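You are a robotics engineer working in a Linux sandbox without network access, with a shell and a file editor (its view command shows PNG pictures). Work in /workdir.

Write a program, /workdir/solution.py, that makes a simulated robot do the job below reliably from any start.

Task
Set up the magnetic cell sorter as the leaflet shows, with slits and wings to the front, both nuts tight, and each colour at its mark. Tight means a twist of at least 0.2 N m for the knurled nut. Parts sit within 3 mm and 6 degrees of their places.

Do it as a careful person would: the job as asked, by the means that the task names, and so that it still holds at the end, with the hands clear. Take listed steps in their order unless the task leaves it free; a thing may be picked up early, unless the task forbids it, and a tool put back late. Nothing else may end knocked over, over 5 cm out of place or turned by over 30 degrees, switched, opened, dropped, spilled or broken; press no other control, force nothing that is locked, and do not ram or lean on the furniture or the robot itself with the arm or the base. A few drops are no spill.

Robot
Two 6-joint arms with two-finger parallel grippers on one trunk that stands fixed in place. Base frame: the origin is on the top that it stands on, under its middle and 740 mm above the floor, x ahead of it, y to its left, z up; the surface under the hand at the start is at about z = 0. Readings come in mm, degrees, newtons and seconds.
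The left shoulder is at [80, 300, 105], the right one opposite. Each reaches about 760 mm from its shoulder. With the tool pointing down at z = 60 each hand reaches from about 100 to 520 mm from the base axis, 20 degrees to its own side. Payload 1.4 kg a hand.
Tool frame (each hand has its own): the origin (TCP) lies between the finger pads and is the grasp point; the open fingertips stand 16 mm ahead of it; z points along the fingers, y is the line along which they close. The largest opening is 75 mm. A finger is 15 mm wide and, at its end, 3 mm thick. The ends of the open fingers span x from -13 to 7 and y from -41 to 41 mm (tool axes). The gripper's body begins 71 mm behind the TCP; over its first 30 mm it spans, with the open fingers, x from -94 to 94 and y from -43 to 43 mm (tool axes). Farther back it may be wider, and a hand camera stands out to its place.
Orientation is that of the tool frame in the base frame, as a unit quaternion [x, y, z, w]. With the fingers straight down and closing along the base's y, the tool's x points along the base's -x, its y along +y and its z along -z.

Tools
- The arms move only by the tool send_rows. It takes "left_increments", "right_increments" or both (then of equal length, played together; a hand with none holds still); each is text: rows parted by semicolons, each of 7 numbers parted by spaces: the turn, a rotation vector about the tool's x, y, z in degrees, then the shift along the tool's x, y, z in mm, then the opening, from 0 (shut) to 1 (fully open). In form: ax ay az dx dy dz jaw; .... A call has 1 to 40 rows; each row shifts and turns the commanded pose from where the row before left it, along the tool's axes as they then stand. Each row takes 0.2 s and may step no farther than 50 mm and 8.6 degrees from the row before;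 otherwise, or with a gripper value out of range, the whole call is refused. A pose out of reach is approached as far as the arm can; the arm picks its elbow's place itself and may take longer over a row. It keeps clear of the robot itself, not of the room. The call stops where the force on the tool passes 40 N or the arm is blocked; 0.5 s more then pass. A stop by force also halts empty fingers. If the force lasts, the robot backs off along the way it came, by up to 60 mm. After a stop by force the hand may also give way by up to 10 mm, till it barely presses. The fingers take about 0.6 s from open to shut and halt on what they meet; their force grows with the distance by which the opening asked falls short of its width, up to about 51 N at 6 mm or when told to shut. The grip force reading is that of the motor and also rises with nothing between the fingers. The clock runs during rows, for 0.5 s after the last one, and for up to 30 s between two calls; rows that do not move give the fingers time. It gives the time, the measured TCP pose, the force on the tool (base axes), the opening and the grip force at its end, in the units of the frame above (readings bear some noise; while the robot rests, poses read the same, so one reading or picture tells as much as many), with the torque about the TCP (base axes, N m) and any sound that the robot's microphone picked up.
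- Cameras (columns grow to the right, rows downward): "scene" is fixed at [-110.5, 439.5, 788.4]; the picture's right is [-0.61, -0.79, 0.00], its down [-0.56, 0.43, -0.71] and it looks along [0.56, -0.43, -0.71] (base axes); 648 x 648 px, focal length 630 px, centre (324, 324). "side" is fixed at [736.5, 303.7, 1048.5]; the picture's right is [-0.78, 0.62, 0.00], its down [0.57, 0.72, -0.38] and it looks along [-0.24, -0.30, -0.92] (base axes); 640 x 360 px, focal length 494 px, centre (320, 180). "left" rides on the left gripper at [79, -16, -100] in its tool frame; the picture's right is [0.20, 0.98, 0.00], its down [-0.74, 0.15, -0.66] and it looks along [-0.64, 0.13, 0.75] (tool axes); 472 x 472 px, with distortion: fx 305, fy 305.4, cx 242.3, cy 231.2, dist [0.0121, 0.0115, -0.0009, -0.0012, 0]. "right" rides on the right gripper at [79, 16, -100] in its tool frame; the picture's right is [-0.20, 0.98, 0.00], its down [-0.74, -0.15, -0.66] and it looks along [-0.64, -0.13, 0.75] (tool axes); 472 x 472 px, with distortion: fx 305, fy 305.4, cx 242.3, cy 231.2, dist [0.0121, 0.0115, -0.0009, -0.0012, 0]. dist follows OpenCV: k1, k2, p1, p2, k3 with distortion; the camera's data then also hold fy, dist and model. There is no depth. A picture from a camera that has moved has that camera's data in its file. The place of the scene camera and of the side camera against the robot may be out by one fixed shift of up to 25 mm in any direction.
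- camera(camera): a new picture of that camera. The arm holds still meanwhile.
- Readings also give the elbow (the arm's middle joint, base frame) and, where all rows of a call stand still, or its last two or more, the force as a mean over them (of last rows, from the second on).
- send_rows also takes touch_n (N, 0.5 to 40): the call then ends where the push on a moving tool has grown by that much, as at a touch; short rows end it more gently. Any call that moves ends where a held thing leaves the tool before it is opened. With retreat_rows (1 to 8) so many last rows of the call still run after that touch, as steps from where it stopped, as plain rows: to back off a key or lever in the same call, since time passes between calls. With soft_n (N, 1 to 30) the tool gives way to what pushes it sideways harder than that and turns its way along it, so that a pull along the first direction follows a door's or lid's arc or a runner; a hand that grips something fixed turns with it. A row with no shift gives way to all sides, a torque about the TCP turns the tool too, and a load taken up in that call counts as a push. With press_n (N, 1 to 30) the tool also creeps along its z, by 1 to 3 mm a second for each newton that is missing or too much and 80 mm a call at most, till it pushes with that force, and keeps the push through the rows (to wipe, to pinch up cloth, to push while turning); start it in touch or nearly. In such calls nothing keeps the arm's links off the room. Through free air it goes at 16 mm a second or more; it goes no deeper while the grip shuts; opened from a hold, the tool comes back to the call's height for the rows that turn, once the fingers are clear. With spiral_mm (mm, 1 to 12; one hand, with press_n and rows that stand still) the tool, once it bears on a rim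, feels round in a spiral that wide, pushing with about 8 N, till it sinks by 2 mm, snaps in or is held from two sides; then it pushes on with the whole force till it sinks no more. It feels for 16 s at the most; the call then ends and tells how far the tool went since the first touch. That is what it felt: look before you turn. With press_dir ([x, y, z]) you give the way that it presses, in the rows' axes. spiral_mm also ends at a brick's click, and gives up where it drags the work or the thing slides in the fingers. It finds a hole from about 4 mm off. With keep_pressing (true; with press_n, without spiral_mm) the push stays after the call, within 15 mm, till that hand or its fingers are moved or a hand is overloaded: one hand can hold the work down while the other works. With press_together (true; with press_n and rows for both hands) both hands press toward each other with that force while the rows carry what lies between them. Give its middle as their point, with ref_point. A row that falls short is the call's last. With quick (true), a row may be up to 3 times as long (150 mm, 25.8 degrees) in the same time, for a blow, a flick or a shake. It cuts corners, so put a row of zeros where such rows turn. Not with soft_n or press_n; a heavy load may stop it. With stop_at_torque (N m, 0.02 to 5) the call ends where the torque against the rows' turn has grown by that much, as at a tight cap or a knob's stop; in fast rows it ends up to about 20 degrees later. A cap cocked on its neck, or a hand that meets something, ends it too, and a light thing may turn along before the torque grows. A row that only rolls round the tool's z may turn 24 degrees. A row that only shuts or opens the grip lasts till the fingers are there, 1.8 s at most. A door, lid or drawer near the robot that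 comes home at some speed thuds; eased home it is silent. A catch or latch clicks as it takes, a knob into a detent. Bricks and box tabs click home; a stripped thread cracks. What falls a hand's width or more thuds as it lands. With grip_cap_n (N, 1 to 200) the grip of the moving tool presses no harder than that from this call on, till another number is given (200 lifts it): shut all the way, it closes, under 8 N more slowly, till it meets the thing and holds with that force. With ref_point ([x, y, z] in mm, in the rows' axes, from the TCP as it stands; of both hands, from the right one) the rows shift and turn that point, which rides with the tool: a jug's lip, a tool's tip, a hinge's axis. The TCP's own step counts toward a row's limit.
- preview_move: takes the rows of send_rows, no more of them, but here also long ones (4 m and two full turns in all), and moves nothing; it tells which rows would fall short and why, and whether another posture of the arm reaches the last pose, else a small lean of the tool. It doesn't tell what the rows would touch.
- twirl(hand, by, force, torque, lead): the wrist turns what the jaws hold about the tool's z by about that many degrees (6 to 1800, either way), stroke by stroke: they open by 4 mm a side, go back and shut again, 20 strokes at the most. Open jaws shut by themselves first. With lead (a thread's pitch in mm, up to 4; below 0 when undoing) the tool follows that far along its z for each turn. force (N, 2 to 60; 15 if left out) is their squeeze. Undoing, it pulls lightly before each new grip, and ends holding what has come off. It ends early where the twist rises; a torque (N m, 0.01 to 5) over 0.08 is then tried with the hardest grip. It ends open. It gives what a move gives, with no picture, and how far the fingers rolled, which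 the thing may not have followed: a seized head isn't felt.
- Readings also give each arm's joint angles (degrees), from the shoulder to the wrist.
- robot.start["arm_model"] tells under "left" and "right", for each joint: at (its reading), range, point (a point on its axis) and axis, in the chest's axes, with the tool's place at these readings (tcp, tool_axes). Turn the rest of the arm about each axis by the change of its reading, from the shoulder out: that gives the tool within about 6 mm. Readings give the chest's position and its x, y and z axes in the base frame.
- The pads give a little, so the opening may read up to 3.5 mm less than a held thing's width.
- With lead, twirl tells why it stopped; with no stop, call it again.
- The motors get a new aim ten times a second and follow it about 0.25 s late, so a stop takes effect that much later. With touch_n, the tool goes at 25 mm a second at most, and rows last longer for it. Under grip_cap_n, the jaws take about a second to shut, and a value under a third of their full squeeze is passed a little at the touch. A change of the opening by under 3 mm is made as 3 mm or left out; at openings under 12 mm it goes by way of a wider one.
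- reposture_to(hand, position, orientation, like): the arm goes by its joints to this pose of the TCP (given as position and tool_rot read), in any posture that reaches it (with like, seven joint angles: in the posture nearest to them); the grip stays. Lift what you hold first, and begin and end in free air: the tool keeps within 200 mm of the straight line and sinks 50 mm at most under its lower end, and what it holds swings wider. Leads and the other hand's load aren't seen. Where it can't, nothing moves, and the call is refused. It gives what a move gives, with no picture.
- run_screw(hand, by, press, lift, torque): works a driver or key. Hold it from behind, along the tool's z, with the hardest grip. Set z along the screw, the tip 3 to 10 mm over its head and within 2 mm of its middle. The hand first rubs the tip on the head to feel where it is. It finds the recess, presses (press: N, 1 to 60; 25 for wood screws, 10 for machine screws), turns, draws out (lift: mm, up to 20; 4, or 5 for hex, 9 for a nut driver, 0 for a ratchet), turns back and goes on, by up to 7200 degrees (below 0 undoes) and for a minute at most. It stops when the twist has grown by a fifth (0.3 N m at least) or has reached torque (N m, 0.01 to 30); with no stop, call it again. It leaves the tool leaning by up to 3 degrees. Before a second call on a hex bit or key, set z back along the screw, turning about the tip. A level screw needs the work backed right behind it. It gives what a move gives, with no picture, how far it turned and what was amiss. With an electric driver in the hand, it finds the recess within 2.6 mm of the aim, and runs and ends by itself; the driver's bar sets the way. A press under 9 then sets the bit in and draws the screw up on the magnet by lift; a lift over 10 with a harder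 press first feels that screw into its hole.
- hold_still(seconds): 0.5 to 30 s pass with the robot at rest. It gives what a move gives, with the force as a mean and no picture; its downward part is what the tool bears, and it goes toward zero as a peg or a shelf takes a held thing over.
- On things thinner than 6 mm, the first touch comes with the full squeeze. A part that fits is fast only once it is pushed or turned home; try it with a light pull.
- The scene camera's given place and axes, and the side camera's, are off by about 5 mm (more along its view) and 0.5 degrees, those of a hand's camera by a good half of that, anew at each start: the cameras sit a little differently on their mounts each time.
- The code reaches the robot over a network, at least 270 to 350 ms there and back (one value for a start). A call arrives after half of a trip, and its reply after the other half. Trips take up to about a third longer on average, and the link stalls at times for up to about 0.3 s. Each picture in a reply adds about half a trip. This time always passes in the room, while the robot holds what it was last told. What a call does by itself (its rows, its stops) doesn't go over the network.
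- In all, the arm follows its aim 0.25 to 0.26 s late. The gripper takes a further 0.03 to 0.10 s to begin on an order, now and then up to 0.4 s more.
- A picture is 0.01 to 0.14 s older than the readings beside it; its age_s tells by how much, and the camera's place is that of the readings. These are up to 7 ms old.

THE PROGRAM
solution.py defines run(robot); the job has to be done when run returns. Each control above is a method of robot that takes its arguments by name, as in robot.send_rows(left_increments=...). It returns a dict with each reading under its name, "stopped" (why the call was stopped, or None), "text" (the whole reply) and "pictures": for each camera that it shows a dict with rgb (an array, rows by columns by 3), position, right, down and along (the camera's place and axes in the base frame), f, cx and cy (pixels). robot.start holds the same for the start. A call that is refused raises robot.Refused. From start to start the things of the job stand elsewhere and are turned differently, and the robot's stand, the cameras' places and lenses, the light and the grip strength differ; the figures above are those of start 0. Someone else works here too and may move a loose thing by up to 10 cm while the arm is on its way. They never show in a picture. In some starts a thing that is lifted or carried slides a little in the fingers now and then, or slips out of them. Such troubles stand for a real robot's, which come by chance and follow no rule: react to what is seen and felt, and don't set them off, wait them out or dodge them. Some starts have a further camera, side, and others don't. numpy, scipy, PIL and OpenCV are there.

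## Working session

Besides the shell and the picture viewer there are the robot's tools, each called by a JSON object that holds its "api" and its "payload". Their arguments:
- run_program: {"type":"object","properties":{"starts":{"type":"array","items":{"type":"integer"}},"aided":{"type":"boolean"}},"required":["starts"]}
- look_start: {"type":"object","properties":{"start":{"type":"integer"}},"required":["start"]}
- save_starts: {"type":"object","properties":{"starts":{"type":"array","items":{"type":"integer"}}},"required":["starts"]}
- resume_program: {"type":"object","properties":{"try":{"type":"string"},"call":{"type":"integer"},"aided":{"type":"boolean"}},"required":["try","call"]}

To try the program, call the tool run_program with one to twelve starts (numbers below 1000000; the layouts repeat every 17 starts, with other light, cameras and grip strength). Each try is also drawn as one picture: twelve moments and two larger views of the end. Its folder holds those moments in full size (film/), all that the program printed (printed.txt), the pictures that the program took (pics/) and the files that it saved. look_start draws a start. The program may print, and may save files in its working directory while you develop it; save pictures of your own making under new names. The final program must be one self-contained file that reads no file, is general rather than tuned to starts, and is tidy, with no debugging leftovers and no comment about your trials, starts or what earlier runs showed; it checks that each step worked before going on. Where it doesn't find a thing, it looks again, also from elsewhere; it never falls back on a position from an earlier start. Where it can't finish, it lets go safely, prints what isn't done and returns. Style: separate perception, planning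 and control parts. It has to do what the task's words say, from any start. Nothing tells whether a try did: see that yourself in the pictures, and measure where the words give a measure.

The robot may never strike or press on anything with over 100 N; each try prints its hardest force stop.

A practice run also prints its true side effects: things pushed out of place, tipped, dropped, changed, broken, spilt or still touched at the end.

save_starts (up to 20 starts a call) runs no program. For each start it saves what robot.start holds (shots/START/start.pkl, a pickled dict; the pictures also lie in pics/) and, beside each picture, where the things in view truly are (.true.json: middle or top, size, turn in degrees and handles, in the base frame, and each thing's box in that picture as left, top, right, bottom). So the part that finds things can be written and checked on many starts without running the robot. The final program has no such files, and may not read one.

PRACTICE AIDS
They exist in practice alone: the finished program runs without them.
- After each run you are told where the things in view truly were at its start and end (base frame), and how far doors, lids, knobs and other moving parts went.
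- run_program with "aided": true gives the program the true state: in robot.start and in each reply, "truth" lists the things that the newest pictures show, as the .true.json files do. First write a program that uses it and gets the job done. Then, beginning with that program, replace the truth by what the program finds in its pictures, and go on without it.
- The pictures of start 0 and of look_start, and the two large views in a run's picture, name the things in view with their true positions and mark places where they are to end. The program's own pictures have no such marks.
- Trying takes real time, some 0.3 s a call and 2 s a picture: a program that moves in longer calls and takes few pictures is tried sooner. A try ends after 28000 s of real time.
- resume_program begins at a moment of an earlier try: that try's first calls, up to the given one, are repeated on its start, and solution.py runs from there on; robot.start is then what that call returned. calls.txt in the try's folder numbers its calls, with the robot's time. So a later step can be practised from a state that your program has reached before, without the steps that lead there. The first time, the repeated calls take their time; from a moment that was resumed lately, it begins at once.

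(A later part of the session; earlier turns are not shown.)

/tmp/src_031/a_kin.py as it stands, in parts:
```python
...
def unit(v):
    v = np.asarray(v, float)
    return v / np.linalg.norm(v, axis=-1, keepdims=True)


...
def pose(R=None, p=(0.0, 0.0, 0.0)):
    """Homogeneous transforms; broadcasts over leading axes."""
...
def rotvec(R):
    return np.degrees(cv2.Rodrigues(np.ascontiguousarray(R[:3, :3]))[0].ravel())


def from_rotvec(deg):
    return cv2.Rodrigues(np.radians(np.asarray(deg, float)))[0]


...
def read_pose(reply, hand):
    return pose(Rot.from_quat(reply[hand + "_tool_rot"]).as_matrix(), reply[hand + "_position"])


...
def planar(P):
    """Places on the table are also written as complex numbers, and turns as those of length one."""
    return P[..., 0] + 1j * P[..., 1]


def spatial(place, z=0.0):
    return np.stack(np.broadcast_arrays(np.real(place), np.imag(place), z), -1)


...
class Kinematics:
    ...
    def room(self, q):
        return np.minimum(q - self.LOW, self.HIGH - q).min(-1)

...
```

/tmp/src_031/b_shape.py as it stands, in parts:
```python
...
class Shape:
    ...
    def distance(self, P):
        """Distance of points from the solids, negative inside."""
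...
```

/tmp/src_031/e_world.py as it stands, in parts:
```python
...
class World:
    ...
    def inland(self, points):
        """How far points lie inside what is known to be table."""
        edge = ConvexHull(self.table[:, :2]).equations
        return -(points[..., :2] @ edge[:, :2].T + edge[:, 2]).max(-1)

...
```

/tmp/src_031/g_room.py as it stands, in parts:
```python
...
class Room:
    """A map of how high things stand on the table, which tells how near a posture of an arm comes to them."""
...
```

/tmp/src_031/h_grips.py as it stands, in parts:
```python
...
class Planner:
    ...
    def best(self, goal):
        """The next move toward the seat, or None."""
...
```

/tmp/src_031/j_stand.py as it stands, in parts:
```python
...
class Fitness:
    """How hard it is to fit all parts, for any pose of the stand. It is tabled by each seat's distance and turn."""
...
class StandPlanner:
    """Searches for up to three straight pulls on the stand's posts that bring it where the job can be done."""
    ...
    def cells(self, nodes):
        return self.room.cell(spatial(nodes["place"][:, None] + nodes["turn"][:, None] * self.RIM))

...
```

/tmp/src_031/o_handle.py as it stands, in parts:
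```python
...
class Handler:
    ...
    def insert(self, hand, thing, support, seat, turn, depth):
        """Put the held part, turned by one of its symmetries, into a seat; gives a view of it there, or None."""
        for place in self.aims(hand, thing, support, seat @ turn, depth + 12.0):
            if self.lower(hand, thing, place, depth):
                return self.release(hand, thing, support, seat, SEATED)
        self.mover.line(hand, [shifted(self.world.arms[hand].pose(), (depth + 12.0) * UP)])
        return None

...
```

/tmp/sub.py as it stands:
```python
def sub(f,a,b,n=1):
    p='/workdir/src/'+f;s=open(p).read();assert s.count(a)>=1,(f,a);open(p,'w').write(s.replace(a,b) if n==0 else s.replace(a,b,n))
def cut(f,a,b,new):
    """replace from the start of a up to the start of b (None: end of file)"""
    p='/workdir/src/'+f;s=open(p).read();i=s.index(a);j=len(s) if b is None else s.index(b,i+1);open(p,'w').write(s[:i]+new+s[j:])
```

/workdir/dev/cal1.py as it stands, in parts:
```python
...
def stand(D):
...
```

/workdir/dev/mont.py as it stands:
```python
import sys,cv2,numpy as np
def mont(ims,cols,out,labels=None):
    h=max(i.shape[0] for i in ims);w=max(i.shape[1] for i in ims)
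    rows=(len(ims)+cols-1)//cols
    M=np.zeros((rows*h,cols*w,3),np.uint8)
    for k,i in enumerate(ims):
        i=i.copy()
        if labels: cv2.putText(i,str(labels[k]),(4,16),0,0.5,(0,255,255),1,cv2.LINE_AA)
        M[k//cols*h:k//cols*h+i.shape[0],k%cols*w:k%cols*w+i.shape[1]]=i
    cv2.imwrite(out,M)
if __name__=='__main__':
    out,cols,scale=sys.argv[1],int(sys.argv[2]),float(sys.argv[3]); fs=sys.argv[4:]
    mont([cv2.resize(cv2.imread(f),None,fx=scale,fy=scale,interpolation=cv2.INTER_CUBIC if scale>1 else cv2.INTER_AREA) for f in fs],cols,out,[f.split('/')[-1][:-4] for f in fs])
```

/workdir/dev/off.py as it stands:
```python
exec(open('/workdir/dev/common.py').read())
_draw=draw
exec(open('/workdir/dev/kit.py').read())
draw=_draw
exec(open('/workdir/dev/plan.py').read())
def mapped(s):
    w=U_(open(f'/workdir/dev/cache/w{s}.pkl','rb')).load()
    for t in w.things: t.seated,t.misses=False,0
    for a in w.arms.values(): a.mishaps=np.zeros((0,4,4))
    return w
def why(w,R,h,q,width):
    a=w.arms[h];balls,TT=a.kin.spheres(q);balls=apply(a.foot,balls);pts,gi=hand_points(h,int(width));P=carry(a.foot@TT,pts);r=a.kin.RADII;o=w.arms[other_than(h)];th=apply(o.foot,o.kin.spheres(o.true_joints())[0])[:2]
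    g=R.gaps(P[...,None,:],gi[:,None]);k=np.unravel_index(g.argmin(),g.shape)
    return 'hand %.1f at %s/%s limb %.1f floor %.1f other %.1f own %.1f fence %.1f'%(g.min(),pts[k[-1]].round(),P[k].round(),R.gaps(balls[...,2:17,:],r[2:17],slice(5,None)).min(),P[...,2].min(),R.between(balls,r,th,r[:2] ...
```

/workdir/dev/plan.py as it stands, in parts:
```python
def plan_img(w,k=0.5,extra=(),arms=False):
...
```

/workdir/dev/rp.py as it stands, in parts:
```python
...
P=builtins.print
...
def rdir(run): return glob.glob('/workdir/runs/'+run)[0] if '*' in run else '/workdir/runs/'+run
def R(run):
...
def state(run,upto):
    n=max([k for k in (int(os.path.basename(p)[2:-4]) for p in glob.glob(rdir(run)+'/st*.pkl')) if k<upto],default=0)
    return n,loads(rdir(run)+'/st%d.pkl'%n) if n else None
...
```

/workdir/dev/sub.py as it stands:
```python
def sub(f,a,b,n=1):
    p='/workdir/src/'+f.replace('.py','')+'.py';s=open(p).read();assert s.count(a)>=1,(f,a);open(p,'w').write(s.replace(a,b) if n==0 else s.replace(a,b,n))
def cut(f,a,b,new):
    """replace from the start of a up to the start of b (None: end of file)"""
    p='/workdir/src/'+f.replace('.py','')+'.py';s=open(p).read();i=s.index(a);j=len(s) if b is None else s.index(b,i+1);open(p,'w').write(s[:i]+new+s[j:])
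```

```bash
cd /workdir && for s in 80 81 82 83 84 85 86 87 88 89 90 91; do echo "== $s (layout $((s%17)))"; grep -A14 " tow " runs/031_start$s/log.txt | grep -E " tow |locate stand|STOP" | cut -c1-110; done
```

```text
== 80 (layout 12)
[129 251s]  tow left (98+10.4j) (552 165) 138 -> (567 73) -169
[149 293s]  locate stand True (557 57 -0) yaw -179 up 1.00 
[149 293s]  tow left (-98+10.4j) (557 57) -179 -> (562 95) -153
[164 324s]  locate stand True (557 97 0) yaw -157 up 1.00 
[164 324s]  tow left (-98+10.4j) (557 97) -157 -> (510 100) -144
[183 360s]  locate stand True (509 86 0) yaw -142 up 1.00 
[183 360s]  tow left (-98+10.4j) (509 86) -142 -> (432 61) -122
[201 395s]  locate stand True (443 59 0) yaw -112 up 1.00 
[201 395s]  tow right (98+10.4j) (443 59) -112 -> (417 68) -131
[223 442s]  locate stand True (412 62 0) yaw -128 up 1.00 
== 81 (layout 13)
[797 1763s]  tow left (-98+10.4j) (353 -174) -7 -> (418 -125) -55
[816 1807s]  locate stand True (429 -119 0) yaw -51 up 1.00 
[844 1866s]  tow right (98+10.4j) (428 -119) -51 -> (309 -96) -115
[862 1906s]  locate stand True (307 -106 0) yaw -116 up 1.00 
== 82 (layout 14)
[85 168s]  tow right (98+10.4j) (466 -165) -94 -> (405 -183) -131
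[103 208s]  locate stand True (403 -174 0) yaw -126 up 1.00 
[126 246s]  tow right (-98+10.4j) (404 -173) -126 -> (425 -238) -169
[143 283s]  locate stand True (431 -244 0) yaw -165 up 1.00 
== 83 (layout 15)
[48 111s]  tow right (98+10.4j) (401 -70) 179 -> (421 -113) -150
[68 153s]  locate stand True (392 -122 -0) yaw -154 up 1.00 
[68 153s]  tow left (98+10.4j) (392 -122) -154 -> (359 -164) -144
[88 198s]  locate stand True (348 -154 0) yaw -135 up 1.00 
== 84 (layout 16)
[121 249s]  tow right (98+10.4j) (492 67) -77 -> (476 56) -90
[138 287s]  locate stand True (474 55 0) yaw -87 up 1.00 
[138 287s]  tow right (98+10.4j) (474 55) -87 -> (413 -64) -118
[156 326s]  locate stand True (399 -55 0) yaw -111 up 1.00 
[156 326s]  tow right (-98+10.4j) (399 -55) -111 -> (409 -72) -123
[174 360s]  locate stand True (418 -74 0) yaw -125 up 1.00 
== 85 (layout 0)
[59 117s]  tow left (98+10.4j) (433 126) -73 -> (384 86) -109
[76 154s]  locate stand True (381 95 0) yaw -103 up 1.00 
== 86 (layout 1)
[56 120s]  tow left (98+10.4j) (438 -133) -109 -> (413 -122) -128
[76 164s]  locate stand True (406 -123 0) yaw -126 up 1.00 
[95 197s]  tow right (-98+10.4j) (407 -122) -126 -> (435 -195) -175
[114 236s]  locate stand True (438 -202 0) yaw -172 up 1.00 
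== 87 (layout 2)
[91 175s]  tow left (-98+10.4j) (503 -34) -179 -> (528 -9) -161
[111 214s]  locate stand True (519 -7 0) yaw -164 up 1.00 
[117 221s]  tow right (98+10.4j) (519 -7) -164 -> (524 -25) -152
[137 262s]  locate stand True (518 -28 0) yaw -154 up 1.00 
[137 262s]  tow right (98+10.4j) (518 -28) -154 -> (520 -48) -141
[155 297s]  locate stand True (519 -48 0) yaw -144 up 1.00 
[155 297s]  tow right (98+10.4j) (519 -48) -144 -> (508 -77) -135
[171 330s]  locate stand True (507 -71 0) yaw -137 up 1.00 
[171 330s]  tow right (98+10.4j) (507 -71) -137 -> (439 -144) -139
[187 360s]  locate stand True (444 -145 0) yaw -144 up 1.00 
[187 360s]  tow left (98+10.4j) (444 -145) -144 -> (372 -214) -143
[196 384s] STOP out of reach
[200 388s] STOP out of reach
[208 404s]  locate stand True (351 -196 0) yaw -115 up 1.00 
[214 414s]  tow left (98+10.4j) (349 -196) -115 -> (346 -126) -140
[236 463s]  locate stand True (353 -124 0) yaw -142 up 1.00 
== 88 (layout 3)
[113 242s]  tow right (-98+10.4j) (520 -6) 85 -> (436 -81) 55
[132 283s]  locate stand True (424 -67 -0) yaw 64 up 1.00 
[132 283s]  tow right (-98+10.4j) (424 -67) 64 -> (394 -214) 83
[149 317s]  locate stand True (383 -209 -0) yaw 93 up 1.00 
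[149 317s]  tow right (-98+10.4j) (383 -209) 93 -> (416 -186) 118
[168 353s]  locate stand True (422 -181 -0) yaw 115 up 1.00 
[168 353s]  tow left (98+10.4j) (422 -181) 115 -> (385 -289) -180
[189 404s]  locate stand True (361 -295 -0) yaw 178 up 1.00 
== 89 (layout 4)
[222 410s]  tow right (98+10.4j) (485 -196) 104 -> (449 -242) 140
[241 452s]  locate stand True (437 -240 -0) yaw 138 up 1.00 
[292 548s]  tow left (98+10.4j) (438 -240) 139 -> (402 -300) -178
[314 603s]  locate stand True (415 -304 -0) yaw 172 up 1.00 
== 90 (layout 5)
[162 331s]  tow right (-98+10.4j) (500 160) 115 -> (522 152) 127
[182 375s]  locate stand True (517 164 0) yaw 124 up 1.00 
[182 375s]  tow left (98+10.4j) (517 164) 124 -> (436 163) 156
[199 409s]  locate stand True (433 154 0) yaw 153 up 1.00 
[199 409s]  tow right (-98+10.4j) (433 154) 153 -> (387 190) 158
[220 454s]  locate stand True (402 179 0) yaw 156 up 1.00 
== 91 (layout 6)
[35 64s]  tow left (98+10.4j) (431 -159) -101 -> (366 -221) -130
[44 102s] STOP stopped in row 19 (left hand): the arm was blocked; the commanded pose is now the measured one
[56 121s]  locate stand True (418 -169 -0) yaw -109 up 1.00 
[56 121s]  tow left (98+10.4j) (418 -169) -109 -> (360 -223) -131
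[78 165s]  locate stand True (368 -229 -0) yaw -135 up 1.00 
[78 165s]  tow left (-98+10.4j) (368 -229) -135 -> (372 -248) -147
[100 208s]  locate stand True (382 -240 -0) yaw -144 up 1.00 
[100 208s]  tow right (-98+10.4j) (382 -240) -144 -> (370 -282) -168
[120 242s]  locate stand True (372 -290 -0) yaw -165 up 1.00 
```

```bash
cd /workdir && cat > /tmp/a2.py <<'E'
import os,re
os.environ['SRC']='/tmp/src_031'
exec(open('dev/rp.py').read())
for s in range(80,92):
    run='031_start%d'%s;L=R(run);lines=open(rdir(run)+'/log.txt').read().split('\n')
    for i,l in enumerate(lines):
        if ' tow ' in l:
            hand=l.split()[3];m=re.findall(r'-?\d+',l.split('j)')[1]);m=np.array(m,float)
            sh=next((x for x in lines[i:i+12] if 'shut' in x),None);loc=next((x for x in lines[i:i+16] if 'locate stand' in x),None)
            gr=lines[i+1]
            if not sh or not loc: continue
            k=int(sh[1:].split()[0]);e=np.array(re.findall(r'-?\d+',loc.split('True')[1])[:4],float)
            T0=read_pose(L[k][2],hand);r=L[k+1][2];T1=read_pose(r,hand)
            rr=np.array([[float(x) for x in q.split()] for q in L[k+1][1][hand+'_increments'].split(';')])
            C=T0.copy()
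            for row in rr: C=C@pose(from_rotvec(row[:3]),row[3:6])
            d=(C-T0)[:3,3];n=1
            while L[k+1+n][0]=='send_rows' and L[k+1+n][1].get(hand+'_increments','').count(';')==3: n+=1
            P(s,hand[0],'len %3.0f'%np.linalg.norm(d),'tooldir',(T0[:3,:3].T@unit(d)).round(1),'tilt',gr.split('tilt')[1].split()[0],'trail',(C-T1)[:3,3].round(),'turnlag',rotvec(C[:3,:3]@T1[:3,:3].T).round(),'F',np.round(r[hand+'_wrist_force']),'mk',n-1,'err',e[:2]-m[3:5],(e[3]-m[5]+180)%360-180)
E
OMP_NUM_THREADS=1 python /tmp/a2.py
```

```text
80 l len 179 tooldir [-0.6 -0.6  0.6] tilt 42 trail [ 21. -70.  -9.] turnlag [-13.  -4.  -5.] F [-10.  16.   7.] mk 3 err [-10. -16.] -10.0
80 l len  89 tooldir [ 0.1  0.9 -0.4] tilt 58 trail [-2. 39. 13.] turnlag [1. 1. 8.] F [ 11. -10.  -3.] mk 1 err [-5.  2.] -4.0
80 l len  59 tooldir [ 0.4 -0.4 -0.8] tilt 58 trail [-18. -19.   4.] turnlag [-0.  1. -5.] F [15.  0. -5.] mk 3 err [ -1. -14.] 2.0
80 l len 106 tooldir [ 0.6 -0.  -0.8] tilt 50 trail [-22. -41.   3.] turnlag [-3.  3. -7.] F [ 6.  9. -4.] mk 3 err [11. -2.] 10.0
80 r len  65 tooldir [ 0.2  0.9 -0.2] tilt 42 trail [-20.  10.   0.] turnlag [1. 2. 3.] F [ 7. -3. -0.] mk 3 err [-5. -6.] 3.0
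81 l len 166 tooldir [ 0.1  1.  -0.1] tilt 50 trail [37.  5. -5.] turnlag [ 1. -2.  6.] F [-16.   6.   2.] mk 3 err [11.  6.] 4.0
81 r len 223 tooldir [ 0.4  0.7 -0.6] tilt 50 trail [-3. 12. -1.] turnlag [1. 2. 3.] F [ 3. -9.  0.] mk 3 err [ -2. -10.] -1.0
82 r len 120 tooldir [ 0.6 -0.2 -0.8] tilt 50 trail [-13.  -7.   6.] turnlag [-1.  1. -2.] F [ 8. -1. -3.] mk 1 err [-2.  9.] 5.0
82 r len 143 tooldir [ 0.1 -1.  -0. ] tilt 50 trail [-10. -29.  -5.] turnlag [-3.  3. -6.] F [7. 6. 0.] mk 2 err [ 6. -6.] 4.0
83 r len 101 tooldir [ 0.1 -1.  -0. ] tilt 28 trail [ 33. -11.  -3.] turnlag [-2. -5. -3.] F [-14.   2.   2.] mk 3 err [-29.  -9.] -4.0
83 l len  62 tooldir [-0.1 -0.9  0.3] tilt 50 trail [-25. -47. -10.] turnlag [-5. -1. -6.] F [ 1. 18.  4.] mk 3 err [-11.  10.] 9.0
84 r len  41 tooldir [ 0.4  0.3 -0.8] tilt 58 trail [-9. -7.  3.] turnlag [-1.  1. -0.] F [11.  6. -5.] mk 1 err [-2. -1.] 3.0
84 r len 162 tooldir [ 0.7 -0.3 -0.7] tilt 42 trail [-12. -26.  -0.] turnlag [-2.  2. -4.] F [8. 9. 0.] mk 1 err [-14.   9.] 7.0
84 r len  47 tooldir [ 0.2 -1.  -0.1] tilt 50 trail [ 29. -27.  -4.] turnlag [-2. -1. -9.] F [-11.   0.   1.] mk 3 err [ 9. -2.] -2.0
85 l len 127 tooldir [ 0.2 -0.9 -0.3] tilt 50 trail [-38. -11.   4.] turnlag [-1.  3. -8.] F [11.  3.  0.] mk 3 err [-3.  9.] 6.0
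86 l len  62 tooldir [ 0.6 -0.5 -0.6] tilt 50 trail [-14.  11.  -7.] turnlag [ 4.  2. -2.] F [  9. -11.  -0.] mk 1 err [-7. -1.] 2.0
86 r len 167 tooldir [ 0.1 -1.  -0.1] tilt 50 trail [-11. -27.  -8.] turnlag [-2.  4. -6.] F [7. 5. 0.] mk 2 err [ 3. -7.] 3.0
87 l len  65 tooldir [ 0.2  0.8 -0.6] tilt 58 trail [22. 44.  9.] turnlag [ 2. -0.  8.] F [ 10. -11.  -4.] mk 3 err [-9.  2.] -3.0
87 r len  42 tooldir [ 0.3 -1.  -0.1] tilt 50 trail [ 11. -21.  -5.] turnlag [-2.  1. -3.] F [-5.  5. -0.] mk 3 err [-6. -3.] -2.0
87 r len  43 tooldir [ 0.3 -0.9 -0.3] tilt 58 trail [ 10. -21.  -5.] turnlag [-2.  1. -4.] F [-4.  8.  0.] mk 2 err [-1.  0.] -3.0
87 r len  42 tooldir [ 0.3 -0.8 -0.4] tilt 58 trail [ -4. -25.  -3.] turnlag [-2.  2. -4.] F [10. 12. -0.] mk 1 err [-1.  6.] -2.0
87 r len 106 tooldir [ 0.6  0.1 -0.8] tilt 50 trail [-13. -16.  -2.] turnlag [-2.  3. -4.] F [14.  8. -3.] mk 1 err [ 5. -1.] -5.0
87 l len 104 tooldir [ 0.2 -0.9 -0.2] tilt 58 trail [-54. -42.  -9.] turnlag [  0.   2. -13.] F [-0. 23.  0.] mk 2 err [-21.  18.] 28.0
87 l len  99 tooldir [ 0.6  0.3 -0.8] tilt 50 trail [16. 18.  5.] turnlag [ 1. -0.  5.] F [ -1. -11.  -2.] mk 3 err [7. 2.] -2.0
88 r len 145 tooldir [ 0.7 -0.  -0.8] tilt 50 trail [-18. -18.  -1.] turnlag [-2.  3. -3.] F [13.  9.  0.] mk 1 err [-12.  14.] 9.0
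88 r len 155 tooldir [ 0.1 -1.  -0.1] tilt 28 trail [ -8. -28.   2.] turnlag [-4.  3. -6.] F [-0. 12. -5.] mk 1 err [-11.   5.] 10.0
88 r len  85 tooldir [-0.1  1.   0.3] tilt 50 trail [14. 33.  1.] turnlag [ 3. -1.  8.] F [-7. -8.  3.] mk 3 err [6. 5.] -3.0
88 l len 224 tooldir [-0.6  0.   0.8] tilt 50 trail [15. -8. -4.] turnlag [-2. -0.  3.] F [-9. 14.  1.] mk 3 err [-24.  -6.] -2.0
89 r len 121 tooldir [ 0.6 -0.3 -0.7] tilt 50 trail [  3. -15.   1.] turnlag [-2.  1. -3.] F [0. 8. 0.] mk 3 err [-12.   2.] -2.0
89 l len 142 tooldir [-0.4 -0.2  0.9] tilt 58 trail [-21. -22.  -8.] turnlag [-3.  0. -3.] F [-4. 19.  2.] mk 3 err [13. -4.] -10.0
90 r len  40 tooldir [-0.2 -0.6  0.8] tilt 58 trail [24. -4. -8.] turnlag [ 1. -3. -2.] F [-19. -11.   4.] mk 3 err [-5. 12.] -3.0
90 l len 124 tooldir [ 0.5 -0.5 -0.6] tilt 50 trail [-15.   1.  -5.] turnlag [ 1.  4. -1.] F [14. -1. -4.] mk 2 err [-3. -9.] -3.0
90 r len  63 tooldir [-0.2  1.   0.1] tilt 58 trail [-41.  41.   2.] turnlag [2. 1. 9.] F [ 8. -7.  1.] mk 3 err [ 15. -11.] -2.0
91 l len 129 tooldir [ 0.2 -0.9 -0.4] tilt 58 trail [-87. -40.  11.] turnlag [ -1.   1. -16.] F [ 1. -1. -1.] mk 0 err [52. 52.] 21.0
91 l len 108 tooldir [ 0.3 -1.   0. ] tilt 58 trail [-80. -32. -21.] turnlag [  1.   2. -15.] F [ 7. 11.  1.] mk 3 err [ 8. -6.] -4.0
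91 l len  38 tooldir [-0.2 -0.1  1. ] tilt 58 trail [  3. -18.  -7.] turnlag [-3. -1. -1.] F [-13.  17.   4.] mk 3 err [10.  8.] 3.0
91 r len  83 tooldir [ 0.3 -0.9 -0.2] tilt 50 trail [-15. -29.  -1.] turnlag [-2.  2. -7.] F [8. 7. 0.] mk 3 err [ 2. -8.] 3.0
```

```bash
cd /workdir && cat > /tmp/e1.py <<'E'
import sys; sys.path.insert(0,'dev')
from sub import sub,cut
sub('j_stand','''    STEP, STEPS, GYRATION, MARGIN, RUIN = 20.0, 11, 90.0, 16.0, 120.0
''','''    STEP, STEPS, GYRATION, MARGIN, BERTH, RUIN = 20.0, 11, 90.0, 16.0, 50.0, 120.0
''')
sub('j_stand','''        """Maps of where the stand's rim may be, and of the loose parts that it would touch there."""
        def apart(taken):
            return cv2.distanceTransform((~taken).astype(np.uint8), cv2.DIST_L2, 3) * Room.CELL

        def too_near(distance):
            return distance < min(self.MARGIN, distance[self.cells(self.nodes)].min() - 2.5)

        grid = spatial(planar(np.moveaxis(np.indices(Room.CELLS), 0, -1) * Room.CELL + Room.CORNER))
        self.open = ~too_near(apart(self.room.height > 0)) & ~too_near(self.world.inland(grid) + self.MARGIN + 8.0)
''','''        """Maps of how far the stand's rim is from what must stay, of where it may be, and of the loose parts that it would touch."""
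        def apart(taken):
            return cv2.distanceTransform((~taken).astype(np.uint8), cv2.DIST_L2, 3) * Room.CELL

        def too_near(distance):
            return distance < min(self.MARGIN, distance[self.cells(self.nodes)].min() - 2.5)

        grid = spatial(planar(np.moveaxis(np.indices(Room.CELLS), 0, -1) * Room.CELL + Room.CORNER))
        self.leeway = apart(self.room.height > 0) - apart(self.room.height <= 0)
        self.open = ~too_near(self.leeway) & ~too_near(self.world.inland(grid) + self.MARGIN + 8.0)
''')
sub('j_stand','''                alive = reach.any(1) & self.open[cells].all(1)
                front, reach = front[alive], reach[alive]
''','''                leeway = self.leeway[cells].min(1)
                front["cost"] += np.clip(1.0 - leeway / self.BERTH, 0.0, 1.0) * (1.5 if step else 0.0)
                alive = reach.any(1) & self.open[cells].all(1) & (step < 2 or leeway > 3.0)
                front, reach = front[alive], reach[alive]
''')
sub('j_stand','''            for _ in range(self.STEPS + 1):
                distance''','''            for step in range(self.STEPS + 1):
                distance''')
sub('j_stand','''                found.append(front[front["steps"] > 1])
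''','''                found.append(front[front["steps"] > 1])
''')
E
python /tmp/e1.py; cat dev/dryall.sh; sed -n 1,60p dev/plan.py | cut -c1-200
```

```text
#!/bin/bash
# dry-run layouts on two cores; short report
cd /workdir; export OMP_NUM_THREADS=1
printf "%s\n" "$@" | xargs -P 2 -I{} sh -c 'timeout 280 python -u dev/dry.py {} > /tmp/dry{}.txt 2>&1'
for s in "$@"; do echo "--- $s"; grep -v "^    [lr]\|^Taking\|^Tightening" /tmp/dry$s.txt | uniq -c | sed 's/^ *1 //' | head -30; done
def plan_img(w,k=0.5,extra=(),arms=False):
    im=np.full((520,620,3),235,np.uint8);px=lambda p:(int(270-p[1]*k),int(470-p[0]*k))
    for sy in (300,-300):
        cv2.circle(im,px((60,sy)),12,(0,0,0),1)
        for r,c in((460,(200,200,200)),(660,(170,170,255))): cv2.circle(im,px((60,sy)),int(r*k),c,1)
    cv2.polylines(im,[np.array([px(p) for p in w.ground])],True,(0,160,0),1)
    tb=w.table[ConvexHull(w.table[:,:2]).vertices];cv2.polylines(im,[np.array([px(p) for p in tb])],True,(160,160,0),1)
    col={'stand':(60,60,60),'rack':(0,0,220),'bar':(160,40,130),'tube':(0,150,0),'column':(200,120,0),'strainer':(0,160,255),'nut':(0,90,130),'leaflet':(200,220,220)}
    def poly(shape,T,c,fill=True):
        P=cv2.convexHull(np.array([px(p) for p in apply(T,shape.corners)]))
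        cv2.fillConvexPoly(im,P,c) if fill else cv2.polylines(im,[P],True,c,1)
        if shape.corners[:,0].max()>105 and shape.corners[:,0].max()<120:
            y=shape.corners[:,1].min();cv2.line(im,px(apply(T,(-100,y,0))),px(apply(T,(100,y,0))),(0,255,255),2 if fill else 1)
    for t in w.known(): poly(t.shape,t.pose(),col.get(t.kind,(255,255,255)))
    for shape,T,c in extra: poly(shape,T,c,False)
    return im
```

```bash
cd /workdir && cat > /tmp/a3.py <<'E'
exec(open('dev/rp.py').read())
ims=[]
for upto in (92,118,172,188,215):
    n,job=state('031_start87',upto);w=job.world
    fit=job.fitness or Fitness(w)
    t=time.time();sp=StandPlanner(w,fit);sh=sp.best()
    P(n,'leeway',sp.leeway[sp.cells(sp.nodes[:1])].min(),'needed',sh.needed,[(t.hand,t.post.real,t.track[-1][:2,3].round(),round(np.angle(planar(t.track[-1][:3,0]),deg=True))) for t in sh.tows],[p.name for p in sh.in_the_way],round(time.time()-t,1))
    ims.append(plan_img(w,extra=[(w.stand.shape,t.track[-1],c) for t,c in zip(sh.tows,((255,0,0),(0,160,0),(0,0,255)))]))
cv2.imwrite('/tmp/p.png',np.vstack([np.hstack(ims[:3]),np.hstack(ims[3:]+[ims[0]*0])]))
E
OMP_NUM_THREADS=1 python /tmp/a3.py
```

```text
91 leeway 22.92 needed True [('left', np.float64(-98.0), array([562.,  -7.]), -161), ('right', np.float64(98.0), array([ 520., -122.]), -125), ('left', np.float64(98.0), array([ 351., -238.]), -152)] [] 2.6
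111 leeway 35.7844 needed True [('right', np.float64(98.0), array([564., -44.]), -127), ('right', np.float64(98.0), array([ 435., -195.]), -137), ('right', np.float64(-98.0), array([ 392., -247.]), -151)] [] 2.0
171 leeway 19.6758 needed True [('right', np.float64(98.0), array([ 496., -103.]), -129), ('right', np.float64(-98.0), array([ 391., -231.]), -166)] [] 2.9
187 leeway 23.8188 needed True [('left', np.float64(98.0), array([ 456., -159.]), -131), ('right', np.float64(-98.0), array([ 392., -240.]), -151)] [] 2.3
208 leeway -15.28 needed True [('right', np.float64(-98.0), array([ 369., -218.]), -134), ('right', np.float64(-98.0), array([ 385., -262.]), -165)] [] 1.4
```

View /tmp/p.png

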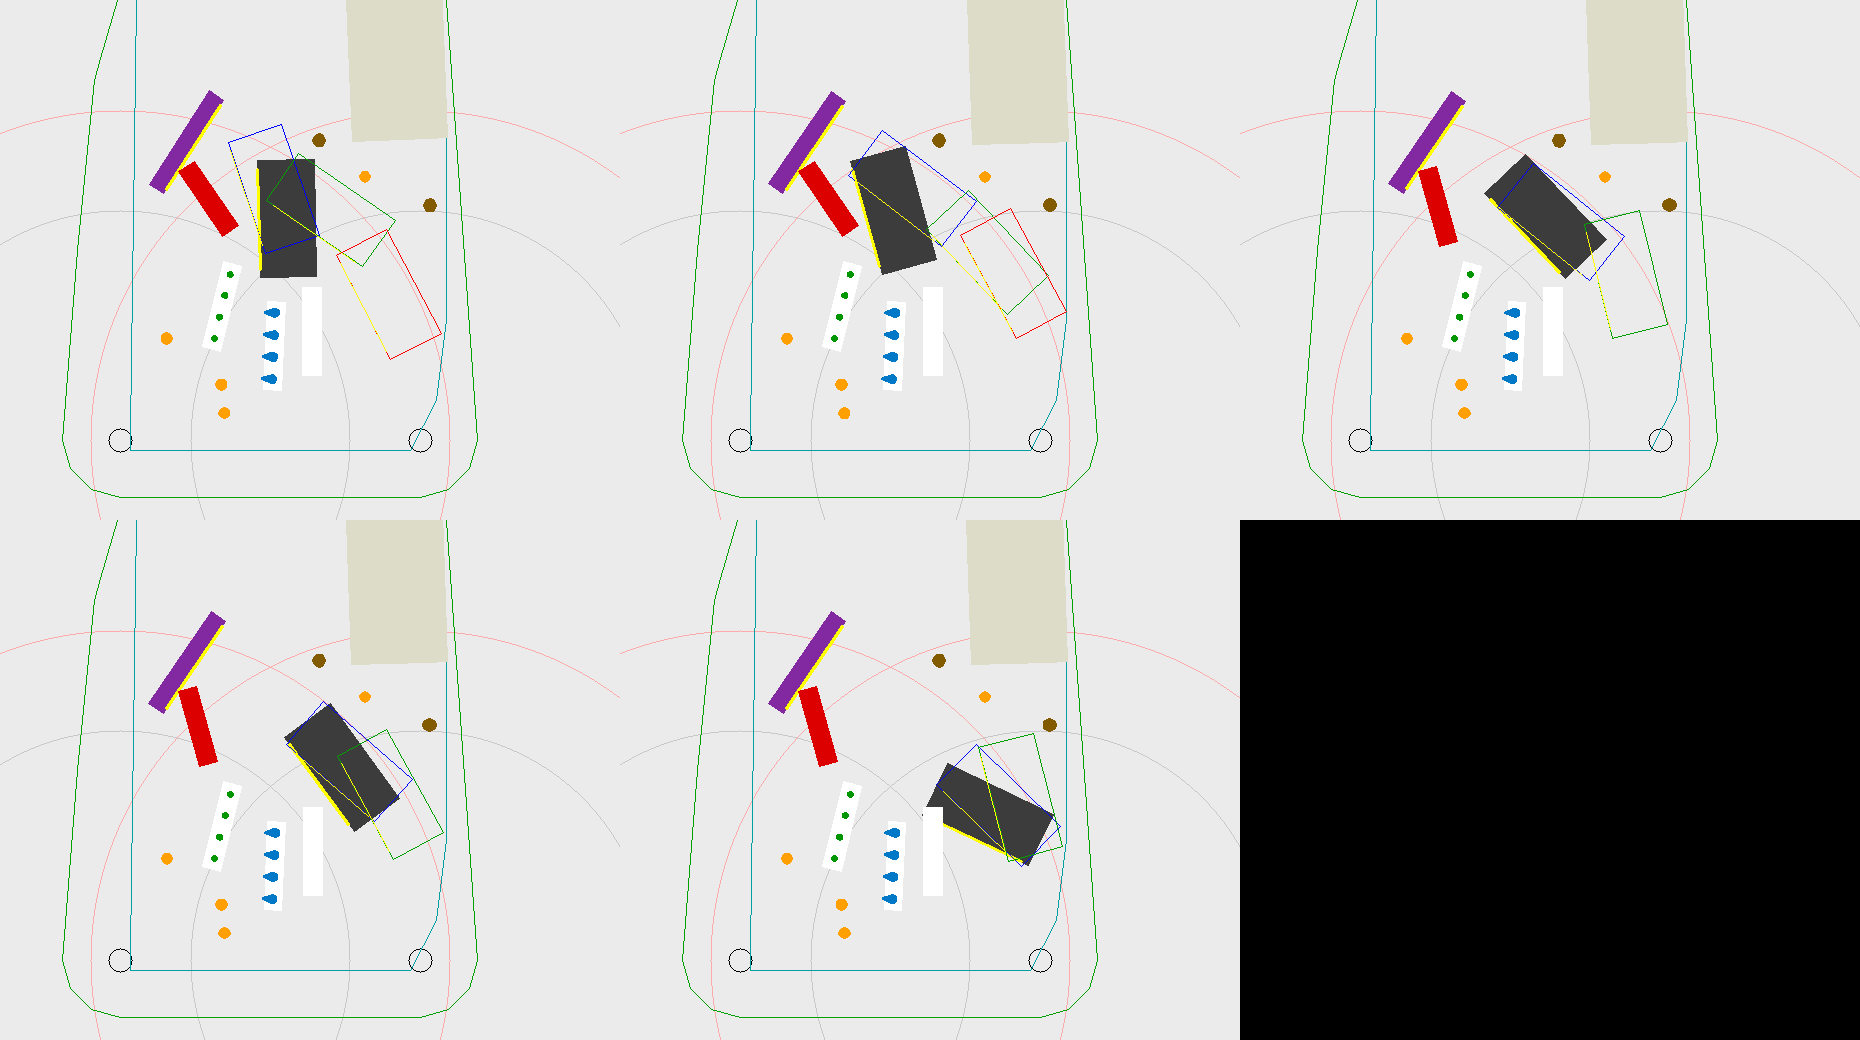

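```bash
cd /workdir && dev/dryall.sh 0 1 2 3 4 5 2>&1 | cut -c1-150 | tail -90
```

```text
--- 0
Drawing the rack nearer.
Drawing the nut nearer.
Moving the stand.
Laying the bar down for another grip.
   stroke right 136.0 tilt 47
   stroke left 136.0 tilt 44
      3 Trouble: no strainer can be brought to its seat.
   !! room -9.6
Trouble: no strainer can be brought to its seat.
Laying the yellow strainer down for another grip.
The sorter is set up.
== layout 0 robot time 1067 cpu 58
--- 1
Drawing the bar nearer.
Drawing the nut nearer.
      2 Moving the stand.
Laying the rack down for another grip.
Laying the bar down for another grip.
   stroke right 128.0 tilt 40
Laying the nut down for another grip.
   stroke right 116.0 tilt 30
Laying the column down for another grip.
Laying the yellow strainer down for another grip.
The sorter is set up.
== layout 1 robot time 1161 cpu 27
--- 2
Drawing the bar nearer.
Setting the rack aside.
      2 Moving the stand.
Laying the bar down for another grip.
Laying the nut down for another grip.
   stroke left 96.0 tilt 47
   stroke right 128.0 tilt 40
The sorter is set up.
== layout 2 robot time 1110 cpu 28
--- 3
Drawing the bar nearer.
Drawing the nut nearer.
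Setting the orange strainer aside.
      2 Moving the stand.
Laying the rack down for another grip.
Laying the bar down for another grip.
   stroke right 136.0 tilt 47
Laying the nut down for another grip.
   stroke right 128.0 tilt 25
The sorter is set up.
== layout 3 robot time 1097 cpu 34
--- 4
Drawing the bar nearer.
   !! room -3.5
   !! room -1.6
      3 Moving the stand.
   stroke right 100.0 tilt 30
Drawing the nut nearer.
Laying the nut down for another grip.
   stroke right 120.0 tilt 20
The sorter is set up.
== layout 4 robot time 1073 cpu 23
--- 5
Drawing the bar nearer.
Drawing the nut nearer.
   !! room -0.1
Setting the orange strainer aside.
      2 Moving the stand.
Laying the rack down for another grip.
      2 Laying the bar down for another grip.
   stroke left 128.0 tilt 44
   stroke left 128.0 tilt 30
      2 Laying the column down for another grip.
The sorter is set up.
== layout 5 robot time 1181 cpu 39
```

```bash
cd /workdir && dev/dryall.sh 6 7 8 9 10 13 2>&1 | cut -c1-150 | tail -90
```

```text
--- 6
      2 Moving the stand.
Laying the rack down for another grip.
Laying the bar down for another grip.
   stroke right 124.0 tilt 35
Drawing the nut nearer.
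   !! room -4.4
   !! room -3.0
   !! room -1.2
Laying the nut down for another grip.
   stroke right 88.0 tilt 15
      2 Laying the column down for another grip.
The sorter is set up.
== layout 6 robot time 1181 cpu 26
--- 7
Drawing the rack nearer.
Setting the bar aside.
Setting the rack aside.
      2 Moving the stand.
      2 Drawing the nut nearer.
   !! room -6.0
   !! room -5.1
   !! room -4.2
Drawing the nut nearer.
Moving the stand.
   stroke left 120.0 tilt 47
   stroke left 128.0 tilt 30
The sorter is set up.
== layout 7 robot time 1133 cpu 44
--- 8
Drawing the nut nearer.
      3 Moving the stand.
Laying the rack down for another grip.
   stroke left 128.0 tilt 47
Drawing the nut nearer.
   stroke left 136.0 tilt 35
The sorter is set up.
== layout 8 robot time 1020 cpu 34
--- 9
      2 Moving the stand.
   stroke right 128.0 tilt 47
   stroke left 136.0 tilt 35
Laying the column down for another grip.
The sorter is set up.
== layout 9 robot time 972 cpu 23
--- 10
Drawing the nut nearer.
   !! room -3.7
   !! room -0.7
Setting the rack aside.
      4 Moving the stand.
   stroke left 112.0 tilt 44
   stroke right 136.0 tilt 40
      3 Laying the column down for another grip.
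Laying the orange strainer down for another grip.
The sorter is set up.
== layout 10 robot time 1193 cpu 39
--- 13
Laying the rack down for another grip.
Laying the bar down for another grip.
   stroke right 136.0 tilt 47
   stroke right 124.0 tilt 30
The sorter is set up.
== layout 13 robot time 919 cpu 19
```

```bash
cd /workdir && head -12 dev/dry.py | cut -c1-220; grep -v "^    [lr]" /tmp/dry0.txt | cut -c1-150 | tail -25; grep "tow\b\|tow " /tmp/dry0.txt | head
```

```text
"""kinematic dry run of the job logic on mapped layouts: python dev/dry.py 0 1 2"""
exec(open('/workdir/dev/off.py').read())
class FakeRobot:
    class Refused(Exception): pass
class FakeDriver(Driver):
    def __init__(s,w):
        s.world,s.robot=w,FakeRobot();s.lost={h:False for h in HANDS};s.opening={h:75. for h in HANDS};s.force={};s.sag={h:np.zeros(6) for h in HANDS}
        s.reply={h+'_torque':(0,0,.6) for h in HANDS};s.aim={h:np.eye(4) for h in HANDS};s.time=0;s.minroom=99
    def follow(s,h,corners,pace=42,**k):
        a=s.world.arms[h];C=np.vstack([a.true_joints(),corners]);s.time+=1.2+.2*np.linalg.norm(np.diff(a.kin.forward(C)[:,:3,3],axis=0),axis=1).sum()/pace
        r=a.kin.room(C[1:]).min()
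        if r<0: print('   !! room %.1f'%r)
Taking the green tube.
Laying the bar down for another grip.
Taking the bar.
Taking the nut.
Tightening the nut.
   stroke right 136.0 tilt 47
Taking the nut.
Tightening the nut.
   stroke left 136.0 tilt 44
Taking the column.
Taking the column.
Taking the column.
Taking the column.
Trouble: no strainer can be brought to its seat.
Taking the blue strainer.
Trouble: no strainer can be brought to its seat.
Taking the orange strainer.
Trouble: no strainer can be brought to its seat.
   !! room -9.6
Taking the green strainer.
Trouble: no strainer can be brought to its seat.
Laying the yellow strainer down for another grip.
Taking the yellow strainer.
The sorter is set up.
== layout 0 robot time 1067 cpu 58
```

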